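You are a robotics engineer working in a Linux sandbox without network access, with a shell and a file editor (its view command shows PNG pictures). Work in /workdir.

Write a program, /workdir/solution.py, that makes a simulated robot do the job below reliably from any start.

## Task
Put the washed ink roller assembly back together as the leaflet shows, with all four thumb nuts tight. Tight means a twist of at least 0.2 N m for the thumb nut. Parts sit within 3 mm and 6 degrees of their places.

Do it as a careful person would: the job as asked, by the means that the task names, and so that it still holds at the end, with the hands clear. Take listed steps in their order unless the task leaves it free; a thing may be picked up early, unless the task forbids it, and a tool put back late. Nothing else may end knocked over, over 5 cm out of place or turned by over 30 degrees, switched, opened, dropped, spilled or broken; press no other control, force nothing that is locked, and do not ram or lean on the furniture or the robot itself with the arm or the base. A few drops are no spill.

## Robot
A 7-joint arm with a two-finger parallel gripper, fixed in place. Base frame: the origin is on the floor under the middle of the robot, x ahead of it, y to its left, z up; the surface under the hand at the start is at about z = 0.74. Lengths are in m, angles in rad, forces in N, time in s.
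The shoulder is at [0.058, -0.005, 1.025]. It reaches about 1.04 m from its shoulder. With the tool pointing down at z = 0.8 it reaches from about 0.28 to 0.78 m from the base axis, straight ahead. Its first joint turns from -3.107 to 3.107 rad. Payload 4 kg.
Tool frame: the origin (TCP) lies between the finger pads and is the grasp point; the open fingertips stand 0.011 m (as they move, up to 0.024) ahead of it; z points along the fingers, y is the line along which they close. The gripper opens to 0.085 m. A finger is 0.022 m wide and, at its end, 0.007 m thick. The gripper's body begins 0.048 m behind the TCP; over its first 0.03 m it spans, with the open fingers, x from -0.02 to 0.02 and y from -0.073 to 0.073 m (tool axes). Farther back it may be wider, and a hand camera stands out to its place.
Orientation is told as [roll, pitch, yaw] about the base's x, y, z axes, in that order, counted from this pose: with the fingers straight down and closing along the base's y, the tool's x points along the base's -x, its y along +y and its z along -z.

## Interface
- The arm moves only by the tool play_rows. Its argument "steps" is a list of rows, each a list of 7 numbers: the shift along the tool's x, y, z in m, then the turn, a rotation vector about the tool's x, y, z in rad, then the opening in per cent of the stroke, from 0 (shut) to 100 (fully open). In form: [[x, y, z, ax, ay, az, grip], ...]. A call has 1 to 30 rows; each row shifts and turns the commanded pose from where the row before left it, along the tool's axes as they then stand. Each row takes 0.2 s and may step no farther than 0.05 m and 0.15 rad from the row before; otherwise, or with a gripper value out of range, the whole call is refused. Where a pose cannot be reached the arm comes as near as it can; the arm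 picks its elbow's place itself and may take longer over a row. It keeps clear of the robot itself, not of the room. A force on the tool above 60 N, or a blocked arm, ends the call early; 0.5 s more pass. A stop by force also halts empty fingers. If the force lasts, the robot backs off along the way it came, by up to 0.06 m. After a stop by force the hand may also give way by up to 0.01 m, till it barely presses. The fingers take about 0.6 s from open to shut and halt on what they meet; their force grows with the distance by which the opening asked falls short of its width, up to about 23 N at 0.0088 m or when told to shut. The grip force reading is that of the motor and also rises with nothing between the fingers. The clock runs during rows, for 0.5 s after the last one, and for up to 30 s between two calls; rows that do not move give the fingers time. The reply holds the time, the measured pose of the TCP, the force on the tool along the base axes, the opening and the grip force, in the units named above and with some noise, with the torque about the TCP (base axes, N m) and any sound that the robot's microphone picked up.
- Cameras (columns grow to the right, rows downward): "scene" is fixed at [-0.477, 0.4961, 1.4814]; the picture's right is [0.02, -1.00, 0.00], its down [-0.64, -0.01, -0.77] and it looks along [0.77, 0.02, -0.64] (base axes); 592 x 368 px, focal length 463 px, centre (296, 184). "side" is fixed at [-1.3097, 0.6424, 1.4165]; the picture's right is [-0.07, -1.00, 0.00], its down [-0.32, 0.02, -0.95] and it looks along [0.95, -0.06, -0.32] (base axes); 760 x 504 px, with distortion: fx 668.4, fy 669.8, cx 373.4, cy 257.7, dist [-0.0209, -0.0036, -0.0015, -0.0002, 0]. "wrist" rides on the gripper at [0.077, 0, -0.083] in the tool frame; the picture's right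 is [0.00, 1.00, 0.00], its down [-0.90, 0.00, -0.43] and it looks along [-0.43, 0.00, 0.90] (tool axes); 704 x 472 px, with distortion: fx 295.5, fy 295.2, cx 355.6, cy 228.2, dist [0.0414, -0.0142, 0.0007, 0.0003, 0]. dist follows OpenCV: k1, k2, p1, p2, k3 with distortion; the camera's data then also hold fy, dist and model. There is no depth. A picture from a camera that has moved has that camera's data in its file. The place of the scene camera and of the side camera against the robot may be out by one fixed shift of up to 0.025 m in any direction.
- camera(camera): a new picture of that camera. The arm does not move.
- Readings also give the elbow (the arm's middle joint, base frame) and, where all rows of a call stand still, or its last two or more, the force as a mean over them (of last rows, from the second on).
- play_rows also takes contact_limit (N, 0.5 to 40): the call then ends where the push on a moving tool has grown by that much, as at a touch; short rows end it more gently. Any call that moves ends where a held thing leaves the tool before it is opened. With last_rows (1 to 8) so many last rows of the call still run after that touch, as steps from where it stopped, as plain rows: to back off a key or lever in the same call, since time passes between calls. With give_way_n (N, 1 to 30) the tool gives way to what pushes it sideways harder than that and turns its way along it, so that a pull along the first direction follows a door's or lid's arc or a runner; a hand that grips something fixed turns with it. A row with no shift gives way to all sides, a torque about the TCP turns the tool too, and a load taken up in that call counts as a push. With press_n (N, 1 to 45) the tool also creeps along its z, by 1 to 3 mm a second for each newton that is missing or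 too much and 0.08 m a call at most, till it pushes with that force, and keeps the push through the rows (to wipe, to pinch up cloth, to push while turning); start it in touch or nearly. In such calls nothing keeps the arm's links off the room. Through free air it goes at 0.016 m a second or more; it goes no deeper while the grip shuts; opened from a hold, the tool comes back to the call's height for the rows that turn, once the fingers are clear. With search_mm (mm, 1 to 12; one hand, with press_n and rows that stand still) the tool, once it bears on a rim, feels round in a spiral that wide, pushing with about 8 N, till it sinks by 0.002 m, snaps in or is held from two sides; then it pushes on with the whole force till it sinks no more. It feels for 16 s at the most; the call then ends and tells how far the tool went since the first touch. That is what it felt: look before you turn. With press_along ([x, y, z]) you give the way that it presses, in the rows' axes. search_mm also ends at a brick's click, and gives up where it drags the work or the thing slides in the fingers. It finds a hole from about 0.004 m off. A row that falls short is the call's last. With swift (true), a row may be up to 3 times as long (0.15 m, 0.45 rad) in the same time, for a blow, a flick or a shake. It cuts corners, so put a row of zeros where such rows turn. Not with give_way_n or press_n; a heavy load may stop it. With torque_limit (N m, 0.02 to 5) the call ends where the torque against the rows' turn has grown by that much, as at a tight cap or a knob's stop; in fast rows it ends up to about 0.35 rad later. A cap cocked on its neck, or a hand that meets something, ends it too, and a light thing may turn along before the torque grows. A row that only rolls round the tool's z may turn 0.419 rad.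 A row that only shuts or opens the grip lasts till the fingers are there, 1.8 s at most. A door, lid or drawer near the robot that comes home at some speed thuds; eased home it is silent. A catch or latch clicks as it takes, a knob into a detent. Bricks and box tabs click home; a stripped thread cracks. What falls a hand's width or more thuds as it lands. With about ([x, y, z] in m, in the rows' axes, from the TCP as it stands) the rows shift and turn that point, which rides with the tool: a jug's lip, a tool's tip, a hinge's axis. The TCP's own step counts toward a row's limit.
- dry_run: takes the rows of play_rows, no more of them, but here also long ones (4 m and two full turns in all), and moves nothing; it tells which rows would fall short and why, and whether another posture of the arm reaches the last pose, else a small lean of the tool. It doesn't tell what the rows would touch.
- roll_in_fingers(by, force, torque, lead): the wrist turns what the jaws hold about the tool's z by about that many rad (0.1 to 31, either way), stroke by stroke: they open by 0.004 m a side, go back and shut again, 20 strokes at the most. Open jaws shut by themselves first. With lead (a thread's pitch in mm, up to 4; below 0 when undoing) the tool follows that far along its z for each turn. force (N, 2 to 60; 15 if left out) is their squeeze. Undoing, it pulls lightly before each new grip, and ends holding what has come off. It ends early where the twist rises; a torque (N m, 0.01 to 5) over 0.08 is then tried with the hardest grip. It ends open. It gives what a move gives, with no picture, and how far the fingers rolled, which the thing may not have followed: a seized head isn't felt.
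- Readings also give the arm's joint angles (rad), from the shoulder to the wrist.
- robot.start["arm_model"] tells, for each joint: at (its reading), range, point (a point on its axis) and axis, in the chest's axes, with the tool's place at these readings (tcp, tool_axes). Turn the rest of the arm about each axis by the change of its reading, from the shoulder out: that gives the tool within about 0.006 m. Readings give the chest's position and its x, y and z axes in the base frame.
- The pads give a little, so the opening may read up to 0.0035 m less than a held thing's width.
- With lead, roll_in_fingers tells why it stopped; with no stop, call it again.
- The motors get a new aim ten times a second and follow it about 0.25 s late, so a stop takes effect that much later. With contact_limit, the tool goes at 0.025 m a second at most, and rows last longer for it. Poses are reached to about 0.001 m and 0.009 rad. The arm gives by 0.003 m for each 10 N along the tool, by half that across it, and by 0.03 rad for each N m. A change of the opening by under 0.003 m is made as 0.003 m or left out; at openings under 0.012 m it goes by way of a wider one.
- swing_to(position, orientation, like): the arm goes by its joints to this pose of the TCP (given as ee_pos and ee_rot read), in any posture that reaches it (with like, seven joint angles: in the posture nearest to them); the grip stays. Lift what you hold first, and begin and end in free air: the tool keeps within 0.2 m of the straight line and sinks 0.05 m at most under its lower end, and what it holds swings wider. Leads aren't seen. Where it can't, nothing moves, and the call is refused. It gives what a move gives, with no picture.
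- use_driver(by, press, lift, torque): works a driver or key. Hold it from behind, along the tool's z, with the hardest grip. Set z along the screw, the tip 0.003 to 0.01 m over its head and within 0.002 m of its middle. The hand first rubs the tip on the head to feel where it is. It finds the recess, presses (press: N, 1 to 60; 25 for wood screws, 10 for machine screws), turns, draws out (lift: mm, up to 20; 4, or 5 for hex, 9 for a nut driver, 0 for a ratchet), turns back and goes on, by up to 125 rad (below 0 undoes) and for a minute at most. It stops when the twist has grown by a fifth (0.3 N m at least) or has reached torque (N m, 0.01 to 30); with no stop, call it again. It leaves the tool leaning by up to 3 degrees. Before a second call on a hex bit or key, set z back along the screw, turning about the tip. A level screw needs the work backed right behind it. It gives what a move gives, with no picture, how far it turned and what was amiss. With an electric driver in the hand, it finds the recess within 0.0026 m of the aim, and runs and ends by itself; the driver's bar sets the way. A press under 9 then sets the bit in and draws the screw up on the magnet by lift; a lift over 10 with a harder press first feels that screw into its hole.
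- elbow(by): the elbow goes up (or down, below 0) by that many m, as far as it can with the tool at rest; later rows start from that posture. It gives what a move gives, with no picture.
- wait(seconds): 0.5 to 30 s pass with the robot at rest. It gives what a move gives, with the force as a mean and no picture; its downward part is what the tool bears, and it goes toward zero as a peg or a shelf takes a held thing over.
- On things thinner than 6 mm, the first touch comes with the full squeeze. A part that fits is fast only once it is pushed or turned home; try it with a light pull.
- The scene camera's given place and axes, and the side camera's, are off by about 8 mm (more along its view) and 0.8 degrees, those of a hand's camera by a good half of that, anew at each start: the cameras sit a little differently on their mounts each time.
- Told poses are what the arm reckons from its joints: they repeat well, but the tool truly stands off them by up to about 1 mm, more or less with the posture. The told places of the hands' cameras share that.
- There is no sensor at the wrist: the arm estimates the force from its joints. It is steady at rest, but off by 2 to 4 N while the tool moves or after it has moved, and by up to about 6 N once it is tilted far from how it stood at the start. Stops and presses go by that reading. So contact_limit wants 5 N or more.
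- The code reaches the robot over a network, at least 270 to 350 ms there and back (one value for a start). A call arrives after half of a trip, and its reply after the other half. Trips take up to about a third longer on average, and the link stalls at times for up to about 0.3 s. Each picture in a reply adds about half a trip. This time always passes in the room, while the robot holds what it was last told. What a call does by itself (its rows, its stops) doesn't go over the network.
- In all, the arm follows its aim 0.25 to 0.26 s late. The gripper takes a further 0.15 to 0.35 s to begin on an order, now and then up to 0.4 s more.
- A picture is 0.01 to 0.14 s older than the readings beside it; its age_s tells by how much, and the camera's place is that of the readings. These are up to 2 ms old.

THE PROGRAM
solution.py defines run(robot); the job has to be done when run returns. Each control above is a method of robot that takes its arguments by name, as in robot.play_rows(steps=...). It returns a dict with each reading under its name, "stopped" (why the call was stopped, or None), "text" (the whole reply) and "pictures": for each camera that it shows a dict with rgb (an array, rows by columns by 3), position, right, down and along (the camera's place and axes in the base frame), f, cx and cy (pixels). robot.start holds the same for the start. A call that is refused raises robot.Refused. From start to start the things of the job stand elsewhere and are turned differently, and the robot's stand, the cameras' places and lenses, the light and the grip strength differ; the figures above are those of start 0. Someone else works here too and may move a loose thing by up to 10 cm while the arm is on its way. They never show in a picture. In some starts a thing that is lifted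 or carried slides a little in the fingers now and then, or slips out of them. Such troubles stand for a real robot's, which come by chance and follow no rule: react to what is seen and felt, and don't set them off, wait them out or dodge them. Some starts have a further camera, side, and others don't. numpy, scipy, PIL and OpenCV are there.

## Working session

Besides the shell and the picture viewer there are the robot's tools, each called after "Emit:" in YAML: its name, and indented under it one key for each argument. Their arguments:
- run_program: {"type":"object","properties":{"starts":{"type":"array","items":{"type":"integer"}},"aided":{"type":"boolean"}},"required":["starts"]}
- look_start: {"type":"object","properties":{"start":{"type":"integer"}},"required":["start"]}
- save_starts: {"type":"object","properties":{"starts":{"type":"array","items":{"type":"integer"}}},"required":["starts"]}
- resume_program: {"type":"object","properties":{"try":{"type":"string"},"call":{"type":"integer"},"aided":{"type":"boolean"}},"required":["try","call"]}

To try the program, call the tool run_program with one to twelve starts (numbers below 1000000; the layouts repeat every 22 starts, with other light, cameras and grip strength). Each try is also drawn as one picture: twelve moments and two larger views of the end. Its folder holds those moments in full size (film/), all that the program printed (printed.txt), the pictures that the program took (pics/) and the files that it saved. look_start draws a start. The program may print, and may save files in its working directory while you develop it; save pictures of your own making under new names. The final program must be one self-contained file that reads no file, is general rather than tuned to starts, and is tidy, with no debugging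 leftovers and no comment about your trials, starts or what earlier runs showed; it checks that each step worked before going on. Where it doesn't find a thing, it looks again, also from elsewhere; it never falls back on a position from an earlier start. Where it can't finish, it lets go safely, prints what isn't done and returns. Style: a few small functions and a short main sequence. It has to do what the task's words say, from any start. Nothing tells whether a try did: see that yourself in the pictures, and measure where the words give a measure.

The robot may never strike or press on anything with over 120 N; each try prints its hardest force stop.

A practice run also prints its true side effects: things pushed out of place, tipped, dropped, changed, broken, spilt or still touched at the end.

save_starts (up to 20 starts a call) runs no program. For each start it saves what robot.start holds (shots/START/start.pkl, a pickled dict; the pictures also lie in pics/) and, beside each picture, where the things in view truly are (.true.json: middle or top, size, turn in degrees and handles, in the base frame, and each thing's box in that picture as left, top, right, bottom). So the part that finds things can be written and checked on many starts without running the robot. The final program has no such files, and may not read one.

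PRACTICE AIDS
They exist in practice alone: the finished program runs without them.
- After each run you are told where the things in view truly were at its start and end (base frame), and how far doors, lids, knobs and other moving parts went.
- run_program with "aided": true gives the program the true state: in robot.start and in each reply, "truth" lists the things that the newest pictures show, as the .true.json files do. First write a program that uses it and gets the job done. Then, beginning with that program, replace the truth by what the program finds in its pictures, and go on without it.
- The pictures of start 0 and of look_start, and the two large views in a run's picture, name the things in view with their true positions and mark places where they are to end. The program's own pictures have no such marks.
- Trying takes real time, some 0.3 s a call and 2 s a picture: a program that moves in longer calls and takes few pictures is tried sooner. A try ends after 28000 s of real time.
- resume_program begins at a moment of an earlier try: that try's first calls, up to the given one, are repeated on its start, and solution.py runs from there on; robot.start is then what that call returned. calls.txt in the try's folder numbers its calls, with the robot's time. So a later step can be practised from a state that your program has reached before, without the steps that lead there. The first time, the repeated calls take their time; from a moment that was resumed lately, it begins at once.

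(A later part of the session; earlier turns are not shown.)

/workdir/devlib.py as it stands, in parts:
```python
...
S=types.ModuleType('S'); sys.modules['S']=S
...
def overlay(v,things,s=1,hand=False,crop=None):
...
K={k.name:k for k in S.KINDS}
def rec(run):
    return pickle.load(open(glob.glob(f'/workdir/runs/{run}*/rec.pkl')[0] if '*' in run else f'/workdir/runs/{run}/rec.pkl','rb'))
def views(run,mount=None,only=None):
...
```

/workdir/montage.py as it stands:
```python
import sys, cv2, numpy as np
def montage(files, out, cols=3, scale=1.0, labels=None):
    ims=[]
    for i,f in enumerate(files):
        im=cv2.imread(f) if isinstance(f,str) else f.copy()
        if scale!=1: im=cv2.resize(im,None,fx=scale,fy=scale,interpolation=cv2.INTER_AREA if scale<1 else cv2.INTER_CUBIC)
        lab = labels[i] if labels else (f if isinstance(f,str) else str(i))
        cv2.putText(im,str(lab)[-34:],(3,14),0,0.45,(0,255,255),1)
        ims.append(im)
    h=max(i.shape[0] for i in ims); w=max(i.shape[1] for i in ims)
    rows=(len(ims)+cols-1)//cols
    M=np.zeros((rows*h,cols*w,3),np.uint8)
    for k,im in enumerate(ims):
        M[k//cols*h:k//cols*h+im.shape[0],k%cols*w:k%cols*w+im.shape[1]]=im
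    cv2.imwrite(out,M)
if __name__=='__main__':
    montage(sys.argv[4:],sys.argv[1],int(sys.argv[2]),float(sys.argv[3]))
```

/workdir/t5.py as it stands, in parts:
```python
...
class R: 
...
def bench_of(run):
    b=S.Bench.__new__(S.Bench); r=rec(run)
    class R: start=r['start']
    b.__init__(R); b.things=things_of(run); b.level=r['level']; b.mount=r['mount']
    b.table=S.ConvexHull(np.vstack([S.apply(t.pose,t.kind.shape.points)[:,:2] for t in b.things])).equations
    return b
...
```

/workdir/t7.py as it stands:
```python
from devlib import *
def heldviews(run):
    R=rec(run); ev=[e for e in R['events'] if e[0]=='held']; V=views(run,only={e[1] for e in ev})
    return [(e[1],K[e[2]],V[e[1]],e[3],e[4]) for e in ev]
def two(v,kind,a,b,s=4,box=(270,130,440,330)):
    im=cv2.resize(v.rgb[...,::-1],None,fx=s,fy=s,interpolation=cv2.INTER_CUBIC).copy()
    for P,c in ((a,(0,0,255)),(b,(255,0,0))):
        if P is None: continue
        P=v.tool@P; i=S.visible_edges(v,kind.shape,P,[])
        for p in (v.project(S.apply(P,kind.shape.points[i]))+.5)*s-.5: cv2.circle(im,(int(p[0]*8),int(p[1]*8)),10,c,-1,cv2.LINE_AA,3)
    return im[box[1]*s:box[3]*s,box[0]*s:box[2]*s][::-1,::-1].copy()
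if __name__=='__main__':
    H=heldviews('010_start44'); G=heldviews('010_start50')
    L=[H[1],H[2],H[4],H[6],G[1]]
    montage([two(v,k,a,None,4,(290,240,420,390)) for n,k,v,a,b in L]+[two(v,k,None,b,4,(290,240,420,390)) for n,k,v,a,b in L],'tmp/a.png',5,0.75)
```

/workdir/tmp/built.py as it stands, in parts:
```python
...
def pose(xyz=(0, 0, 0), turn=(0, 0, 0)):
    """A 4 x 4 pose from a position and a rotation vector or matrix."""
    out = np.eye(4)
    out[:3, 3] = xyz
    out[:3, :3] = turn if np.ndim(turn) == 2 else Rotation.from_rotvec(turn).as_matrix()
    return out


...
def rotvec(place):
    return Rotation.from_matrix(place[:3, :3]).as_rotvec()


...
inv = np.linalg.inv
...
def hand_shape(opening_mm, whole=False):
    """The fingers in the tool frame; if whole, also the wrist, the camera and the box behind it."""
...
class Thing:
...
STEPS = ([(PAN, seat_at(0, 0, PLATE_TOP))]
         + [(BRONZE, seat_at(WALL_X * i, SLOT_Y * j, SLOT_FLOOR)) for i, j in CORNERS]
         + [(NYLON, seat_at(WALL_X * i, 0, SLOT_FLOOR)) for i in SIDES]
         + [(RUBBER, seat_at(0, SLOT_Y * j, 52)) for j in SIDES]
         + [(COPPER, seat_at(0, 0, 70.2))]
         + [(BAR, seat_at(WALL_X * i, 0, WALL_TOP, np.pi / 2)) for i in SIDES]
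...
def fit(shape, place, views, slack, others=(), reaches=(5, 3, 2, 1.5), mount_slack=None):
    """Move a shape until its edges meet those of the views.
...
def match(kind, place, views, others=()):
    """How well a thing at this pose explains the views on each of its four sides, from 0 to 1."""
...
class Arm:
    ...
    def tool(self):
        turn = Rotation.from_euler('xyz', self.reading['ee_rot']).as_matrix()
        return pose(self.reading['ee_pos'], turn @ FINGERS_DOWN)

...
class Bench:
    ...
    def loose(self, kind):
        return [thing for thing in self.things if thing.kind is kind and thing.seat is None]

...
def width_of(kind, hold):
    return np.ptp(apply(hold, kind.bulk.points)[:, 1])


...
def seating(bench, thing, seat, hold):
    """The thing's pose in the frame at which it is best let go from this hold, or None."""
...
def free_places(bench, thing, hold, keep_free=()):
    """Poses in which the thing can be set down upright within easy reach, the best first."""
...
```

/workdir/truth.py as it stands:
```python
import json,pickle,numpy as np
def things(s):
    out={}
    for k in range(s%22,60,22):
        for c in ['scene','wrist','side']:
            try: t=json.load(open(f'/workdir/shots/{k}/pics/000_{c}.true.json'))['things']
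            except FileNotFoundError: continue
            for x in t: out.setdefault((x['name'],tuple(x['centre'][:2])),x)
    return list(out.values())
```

View /workdir/tmp/a.png

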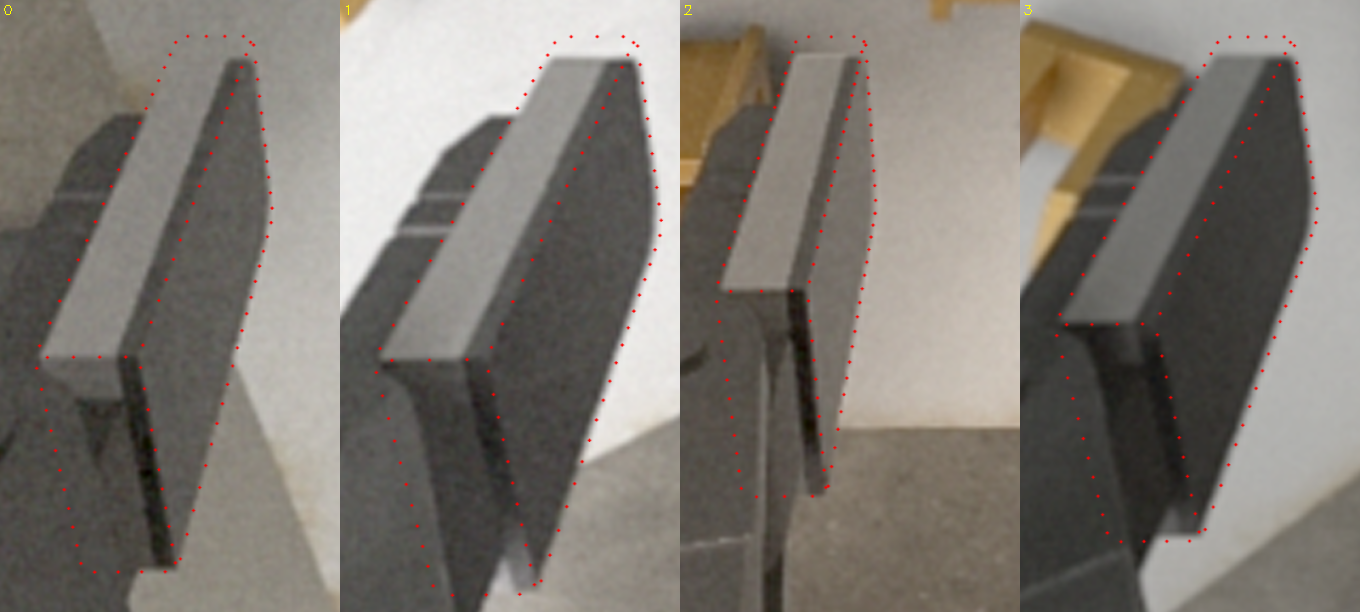

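```bash
cd /workdir && sed -n 44,62p runs/010_start50/trace.txt | cut -c1-200; python - <<'E'
from devlib import *
run='010_start50'; R=rec(run)
ev=[e for e in R['events'] if e[0]=='step' and e[2]=='pick'][0]
th=[S.Thing(K[n],p,s) for n,p,s in ev[3]]
V=views(run,only={26,28,34,36})
montage([overlay(V[n],[t for t in th if t.kind in(S.PAN,)],1) for n in V],'tmp/a.png',2,0.8,list(V))
E
grep -n 'roller frame' runs/010_start44/trace.txt | tail -4 | cut -c1-200; tail -32 runs/010_start44/trace.txt | head -14 | cut -c1-180
```

```text
   # == draw_frame_near
   # == fit_part drip pan 
   # == pick drip pan(0.4102 0.0430 0.7397 y-43.1) lean 0
27 play_rows 13  t68 [0.41   0.0436 0.8314] F [-0.6, 0.6, -0.5] Mz -0.04 op 66.4 q3,7 0.64 -0.36 elb 1.39  
28 camera {'camera': 'wrist'}
   # see drip pan (0.4090 0.0428 0.7397 y-42.9) d(-0.7 -1.0 -0.0)mm (-0.0 -0.0 0.2)deg match 0.69
29 play_rows 7 {'contact_limit': 7} t73 [0.4089 0.0429 0.7664] F [0.3, 0.6, 1.8] Mz 0.18 op 66.4 q3,7 0.47 -0.23 elb 1.36  
   # feel short 0.3 d(-0.1 0.0 0.3)mm (-0.3 0.3 0.3)deg
30 play_rows 1  t75 [0.41   0.0426 0.7682] F [-0.6, 0.3, 4.7] Mz 0.11 op 2.8 q3,7 0.47 -0.23 elb 1.36  ['mean force: [-0.14, 0.56, 3.66]']
31 play_rows 1  t77 [0.4098 0.0424 0.7683] F [-1.0, 0.3, 0.4] Mz 0.08 op 66.4 q3,7 0.47 -0.23 elb 1.36  ['mean force: [-1.02, 0.38, 0.7]']
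32 play_rows 4  t79 [0.4086 0.0422 0.8302] F [0.0, -0.7, 1.1] Mz 0.08 op 66.4 q3,7 0.63 -0.37 elb 1.39  
   # !! Trouble in pick the drip pan could not be gripped
33 play_rows 20  t84 [0.4054 0.0952 0.926 ] F [-1.8, 1.4, -0.1] Mz -0.03 op 85.1 q3,7 0.08 1.40 elb 1.43  
34 camera {'camera': 'wrist'}
35 play_rows 25  t90 [ 0.4198 -0.009   0.9258] F [0.2, -1.0, 1.3] Mz 0.14 op 85.1 q3,7 0.79 -1.03 elb 1.42  
36 camera {'camera': 'wrist'}
   # find drip pan [('(0.4141 0.0746 0.7397 y-43.0)', 0.58)] cpu 0.3
   # == pick drip pan(0.4141 0.0746 0.7397 y-43.0) lean 0
37 play_rows 6  t93 [0.4135 0.0755 0.8313] F [-0.9, -0.2, -0.5] Mz 0.07 op 66.4 q3,7 0.48 -0.58 elb 1.40  
211:   # see roller frame (0.3778 0.4523 0.7401 y-32.9) d(0.3 -0.8 -0.0)mm (-0.0 0.0 -0.0)deg match 0.52
219:   # see roller frame (0.3778 0.4526 0.7401 y-33.0) d(-0.2 0.2 -0.0)mm (-0.0 0.0 -0.0)deg match 0.60
233:   # see roller frame (0.3778 0.4526 0.7401 y-33.0) d(0.0 -0.0 0.0)mm (0.0 -0.0 -0.0)deg match 0.00
234:   # !! Trouble in insert the roller frame is not where it was
   # held rubber roller tool-frame shift (0.0 0.0 0.0) turn -0.0 match 0.24 nominal 0.24
   # see roller frame (0.3778 0.4526 0.7401 y-33.0) d(0.0 -0.0 0.0)mm (0.0 -0.0 -0.0)deg match 0.00
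   # !! Trouble in insert the roller frame is not where it was
   # == insert 
   # Traceback (most recent call last):
  File "solution.py", line 1233, in run
    _run(_Proxy(robot))
    ~~~~^^^^^^^^^^^^^^^
  File "solution.py", line 1145, in run
    fit_part(bench, *steps[0])
    ~~~~~~~~^^^^^^^^^^^^^^^^^^
  File "solution.py", line 1204, in g
    return after(f, *a, **k)
  File "solution.py", line 1222, in g
```

View /workdir/tmp/a.png

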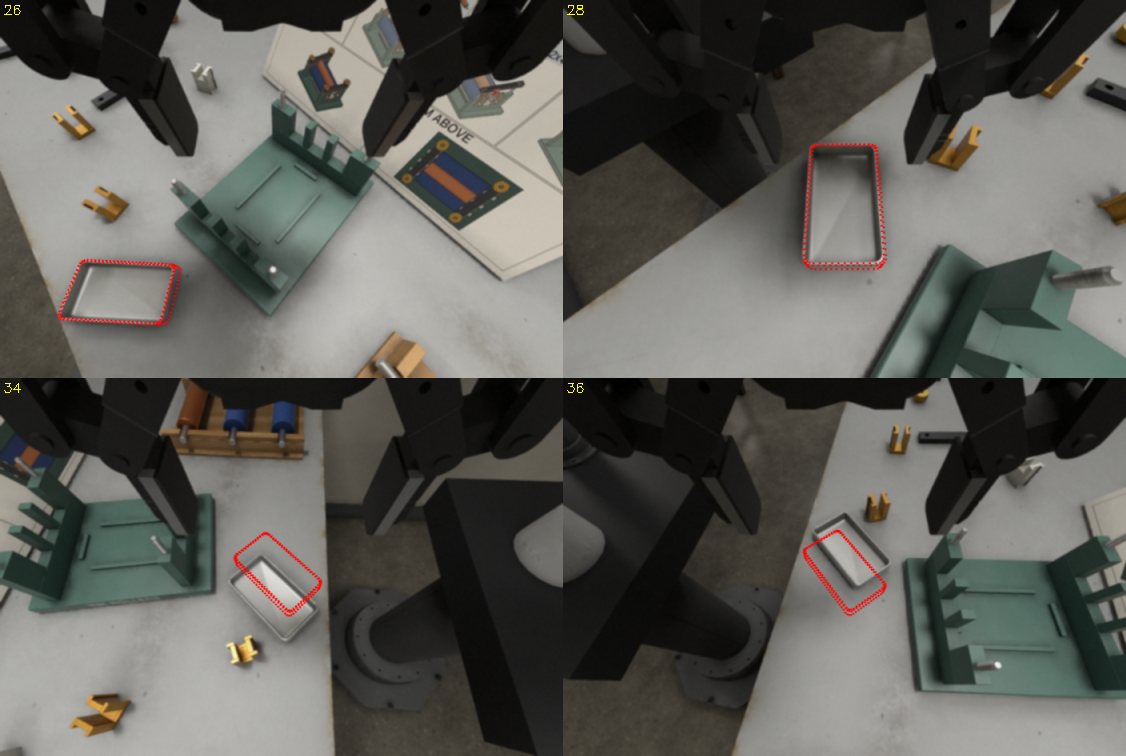

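```bash
cd /workdir && python - <<'E'
from t7 import *
H=heldviews('010_start57')
print([(n,k.name) for n,k,v,a,b in H])
L=[H[0],H[10],H[12],H[13]]+H[14:15]+heldviews('010_start44')[:1]
montage([two(v,k,a,None,2,(240,80,470,472)) for n,k,v,a,b in L],'tmp/a.png',3,1)
E
```

```text
[(33, 'drip pan'), (44, 'bronze bearing'), (55, 'bronze bearing'), (67, 'bronze bearing'), (79, 'bronze bearing'), (90, 'nylon bearing'), (102, 'nylon bearing'), (113, 'nylon bearing'), (118, 'nylon bearing'), (123, 'nylon bearing'), (135, 'rubber roller'), (148, 'rubber roller'), (166, 'copper roller'), (177, 'keeper bar'), (188, 'keeper bar')]
```

View /workdir/tmp/a.png

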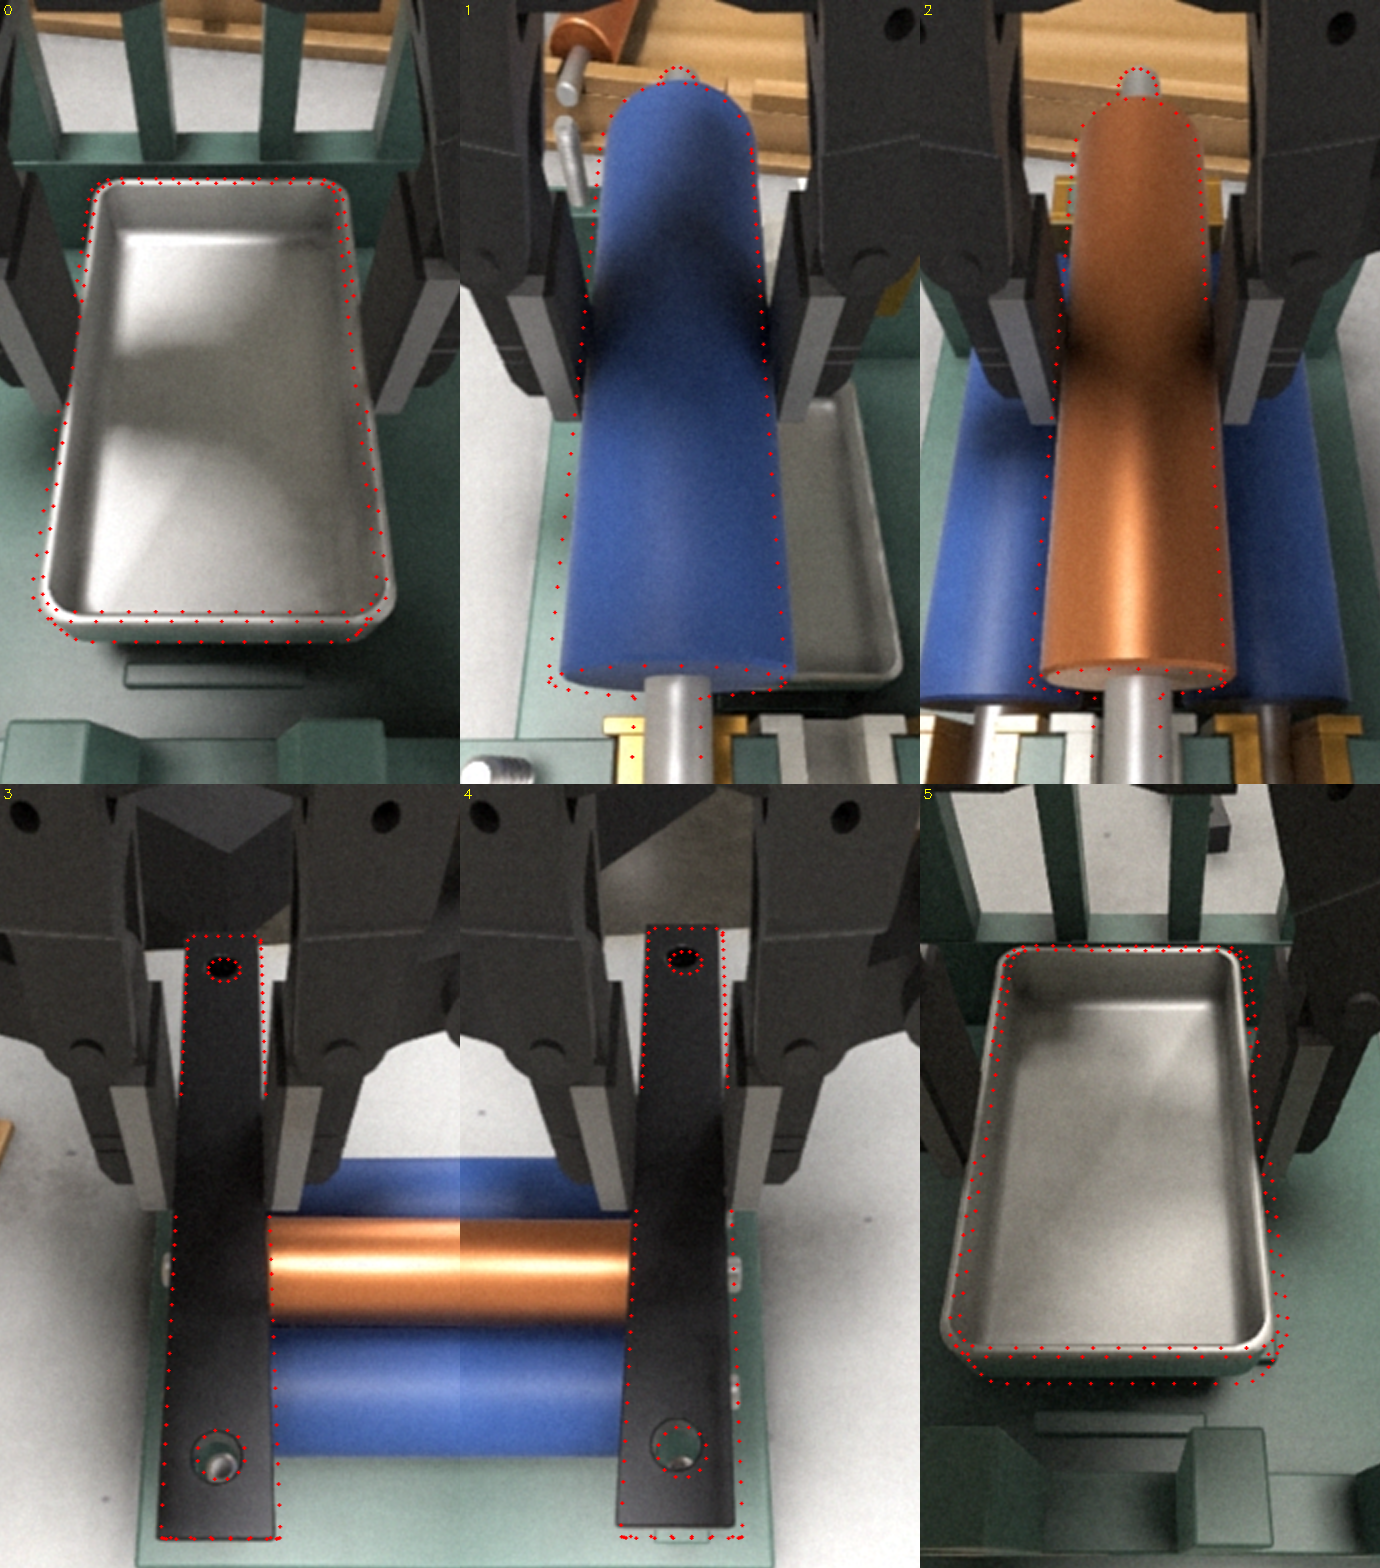

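```bash
cd /workdir && cat > t9.py <<'E'
from t7 import *
import itertools
def fit_held(v,kind,hold,guesses=((0,0,0),),reaches=(6,4,3,2,1.5)):
    across=np.abs(hold[1,:3])>0.7
    slack=np.r_[np.where(across,1e-3,3e-3),np.where(across,.1,.005)]
    out=[]
    for x,z,t in guesses:
        p=S.fit(kind.shape,v.tool@S.pose((x,0,z),(0,t,0))@hold,[v],slack,(),reaches)
        out.append((S.match(kind,p,[v]),S.inv(v.tool)@p))
    return max(out,key=lambda a:a[0])
if __name__=='__main__':
  ims=[]
  for run in ('010_start44','010_start57','010_start50','010_start64'):
    H=heldviews(run); last=None
    for n,k,v,a,b in H:
        if last is not None and np.allclose(last,a): continue
        last=b
        v.fingers=S.hand_shape(round(S.width_of(k,a)*1000)+3)
        m,h=fit_held(v,k,a)
        print(run,n,k.name[:6],'m %.2f'%m,((h[:3,3]-a[:3,3])*1000).round(1),np.degrees(S.rotvec(h@S.inv(a))).round(1))
        if k in (S.BRONZE,S.NYLON): ims.append(two(v,k,None,h,4,(300,250,410,390)))
  montage(ims[::2],'tmp/a.png',4,0.75)
E
python t9.py
```

```text
010_start44 34 drip p m 0.57 [ 0.1  1.3 -0.5] [-0.   1.1 -0.2]
010_start44 46 bronze m 0.48 [-2.1 -0.4  1.5] [-0.   0.2 -0. ]
010_start44 58 bronze m 0.34 [-4.1 -0.6  1.8] [-0.1 -5.4  0. ]
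010_start44 70 bronze m 0.44 [-1.6 -0.3  1.1] [-0.1  0.1 -0. ]
010_start44 81 bronze m 0.45 [-0.7  0.3  1.5] [-0.1  0.5  0. ]
010_start44 92 nylon  m 0.58 [-1.8 -0.5  0.8] [ 0.2 -0.   0.1]
010_start44 104 nylon  m 0.32 [-4.9 -0.6  2.5] [-0.  -6.1  0.1]
010_start44 116 rubber m 0.26 [-0.2  1.4  0.1] [-0.  -0.7 -0.5]
010_start44 128 rubber m 0.31 [0.3 0.  0.9] [ 0.  -0.3 -0.2]
010_start57 33 drip p m 0.73 [ 0.3 -1.2 -0.1] [-0.   0.3 -0.1]
010_start57 44 bronze m 0.55 [-0.5  0.4  0.6] [-0.1  0.7 -0.1]
010_start57 55 bronze m 0.48 [-3.3  0.1  1.5] [ 0.2  0.8 -0.1]
010_start57 67 bronze m 0.58 [-1.3  0.1  1.5] [ 0.2  0.6 -0.1]
010_start57 79 bronze m 0.49 [-0.8  0.2  1.8] [ 0.   0.7 -0.1]
010_start57 90 nylon  m 0.59 [-1.1  0.8  0.9] [-0.1  0.5  0. ]
010_start57 102 nylon  m 0.50 [-0.3 -0.   1.9] [ 0.  -0.   0.1]
010_start57 113 nylon  m 0.62 [-0.3  0.6  1.8] [-0.   0.6  0. ]
010_start57 123 nylon  m 0.64 [-5.4  0.3  3.9] [ 0.1 -3.1 -0.1]
010_start57 135 rubber m 0.58 [-0.7 -1.3 -0.1] [ 0.  -0.1 -0.2]
010_start57 148 rubber m 0.52 [-0.9 -1.5 -0.3] [-0. -0.  0.]
010_start57 166 copper m 0.53 [-0.6 -1.4 -0.3] [-0.   0.  -0.2]
010_start57 177 keeper m 0.59 [ 0.3  0.6 -0.3] [ 0.  -0.7  0. ]
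010_start57 188 keeper m 0.69 [-1.5  0.9  0.6] [ 0.  -0.7  0.1]
010_start50 43 drip p m 0.55 [-1.1  1.3  1. ] [-0.  -0.7 -0.2]
010_start50 54 bronze m 0.31 [ 4.   1.3 -1.8] [ 0.2  5.5 -0.1]
010_start50 64 bronze m 0.63 [ 6.9  0.6 -6. ] [0.1 3.4 0. ]
010_start50 74 bronze m 0.64 [ 5.8  0.7 -3.8] [0.  4.2 0. ]
010_start50 84 bronze m 0.59 [ 5.8  1.3 -5.7] [ 0.1  5.1 -0. ]
010_start64 33 bronze m 0.59 [-2.6  1.2  1.1] [-0.   0.  -0.1]
```

View /workdir/tmp/a.png

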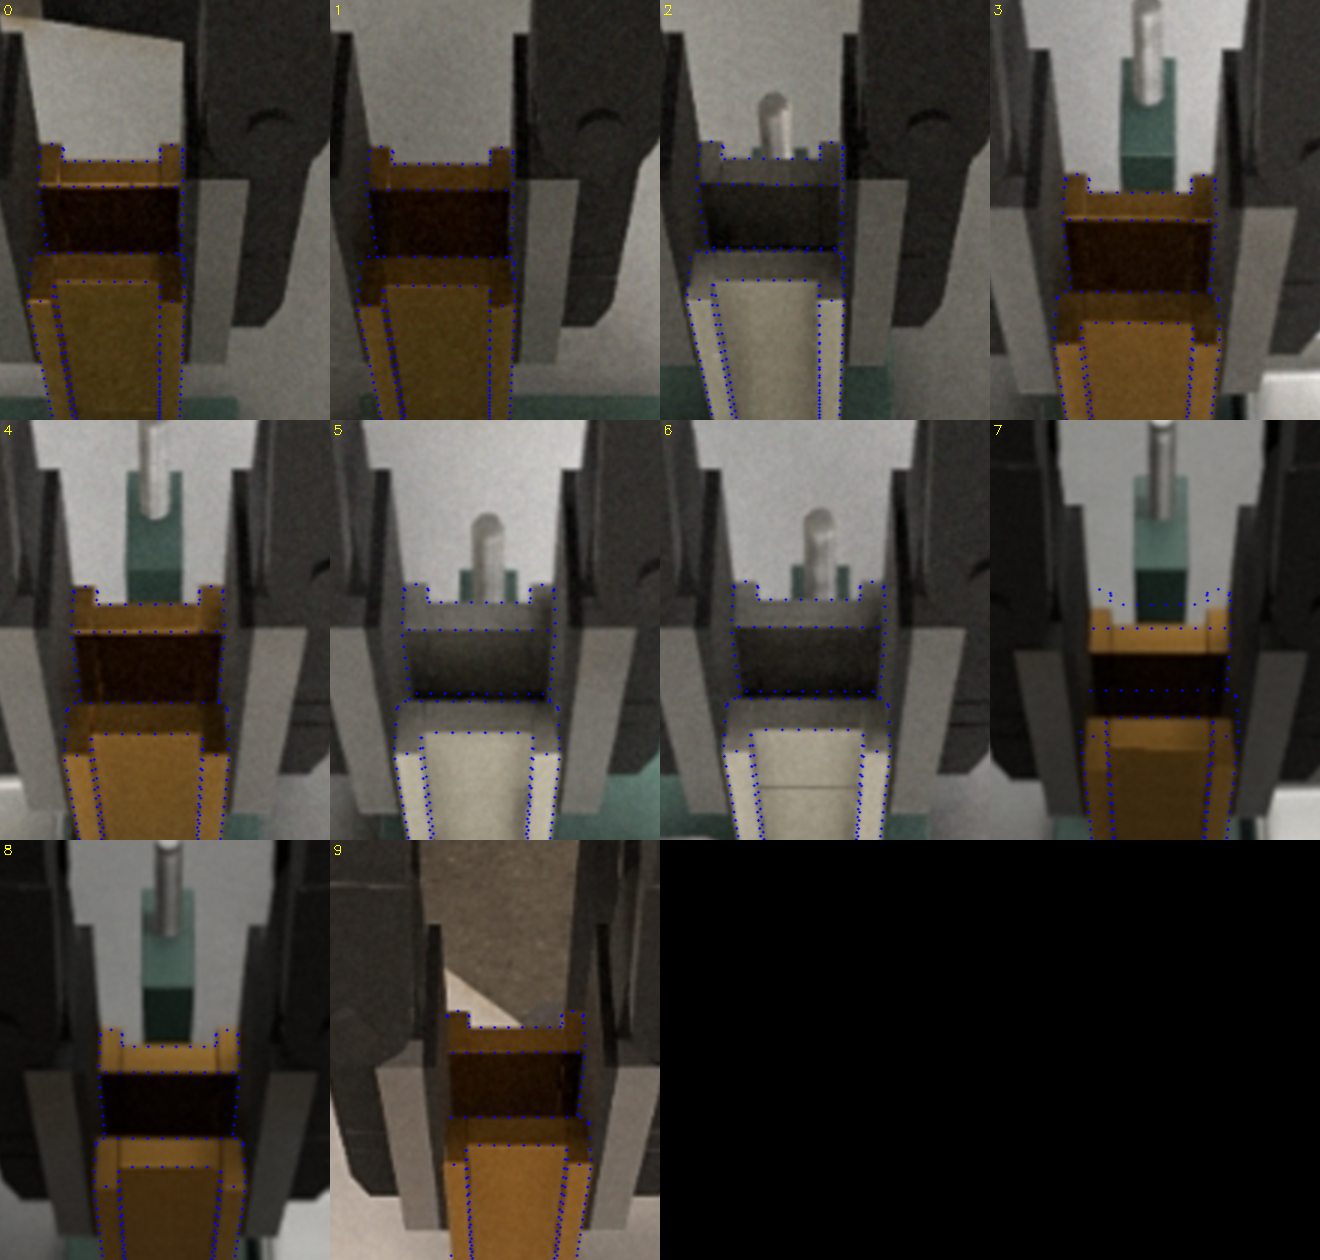

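```bash
cd /workdir && grep -n '#' runs/010_start57/trace.txt | cut -c1-170 | sed -n 141,160p; python - <<'E'
from t5 import *
b=bench_of('010_start57'); R=rec('010_start57')
ev=[e for e in R['events'] if e[0]=='held'][-1]; print(ev[3].round(4),ev[4].round(4))
t=b.loose(S.BAR)[0]; b.held=t
for h in ev[3:5]:
    print(S.seating(b,t,S.STEPS[11][1],h), next(S.free_places(b,t,h),None))
E
```

```text
311:   # == pick keeper bar(0.1262 0.6256 0.7393 y47.8) lean 0
314:   # see keeper bar (0.1269 0.6249 0.7393 y48.0) d(-0.0 -0.9 -0.0)mm (0.0 -0.0 0.1)deg match 0.76
316:   # feel short 1.5 d(-0.8 -1.0 -0.7)mm (0.1 0.2 -0.0)deg
319:   # == insert 
322:   # held keeper bar tool-frame shift (0.0 0.0 0.0) turn 0.0 match 0.28 nominal 0.28
323:   # see roller frame (0.3529 0.4699 0.7393 y130.4) d(0.0 0.0 0.0)mm (-0.0 0.0 -0.0)deg match 0.55
325:   # feel short 0.8 d(0.3 -0.6 -0.5)mm (-0.2 0.2 0.0)deg
328:   # == check keeper bar(0.3996 0.4150 0.8163 y40.4)
330:   # see roller frame (0.3531 0.4702 0.7393 y130.5) d(0.2 -0.3 0.0)mm (0.0 0.0 0.1)deg match 0.57
331:   # == fit_part keeper bar 
332:   # == pick keeper bar(0.0810 0.5152 0.7393 y-39.0) lean 0
335:   # see keeper bar (0.0815 0.5149 0.7393 y-38.9) d(0.5 0.1 -0.0)mm (0.0 0.0 0.0)deg match 0.71
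337:   # feel short 0.7 d(-0.2 -0.5 0.4)mm (0.2 0.2 -0.0)deg
340:   # == insert 
343:   # held keeper bar tool-frame shift (4.1 0.0 -6.2) turn 2.1 match 0.42 nominal 0.16
344:   # see roller frame (0.3532 0.4700 0.7393 y130.3) d(-0.2 -0.0 0.0)mm (-0.0 -0.0 -0.3)deg match 0.63
345:   # == set_down
346:   # !! Trouble in set_down there is no free place for the keeper bar
347:   # !! Trouble in insert there is no free place for the keeper bar
348:   # == insert 
[[-1.00e+00 -0.00e+00  0.00e+00  3.00e-04]
 [ 0.00e+00  1.00e+00  0.00e+00  0.00e+00]
 [-0.00e+00 -0.00e+00 -1.00e+00  2.63e-02]
 [ 0.00e+00  0.00e+00  0.00e+00  1.00e+00]] [[-0.9993  0.     -0.0366  0.0044]
 [ 0.      1.      0.      0.    ]
 [ 0.0366  0.     -0.9993  0.0201]
 [ 0.      0.      0.      1.    ]]
[[ 2.22044605e-16 -1.00000000e+00  0.00000000e+00  7.20000000e-02]
 [ 1.00000000e+00  2.22044605e-16  0.00000000e+00  0.00000000e+00]
 [ 0.00000000e+00  0.00000000e+00  1.00000000e+00  8.40000000e-02]
 [ 0.00000000e+00  0.00000000e+00  0.00000000e+00  1.00000000e+00]] [[-2.22044605e-16  1.00000000e+00  0.00000000e+00  1.56225563e-01]
 [-1.00000000e+00 -2.22044605e-16  0.00000000e+00  5.92233603e-01]
 [ 0.00000000e+00  0.00000000e+00  1.00000000e+00  7.39261008e-01]
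 [ 0.00000000e+00  0.00000000e+00  0.00000000e+00  1.00000000e+00]]
None None
```

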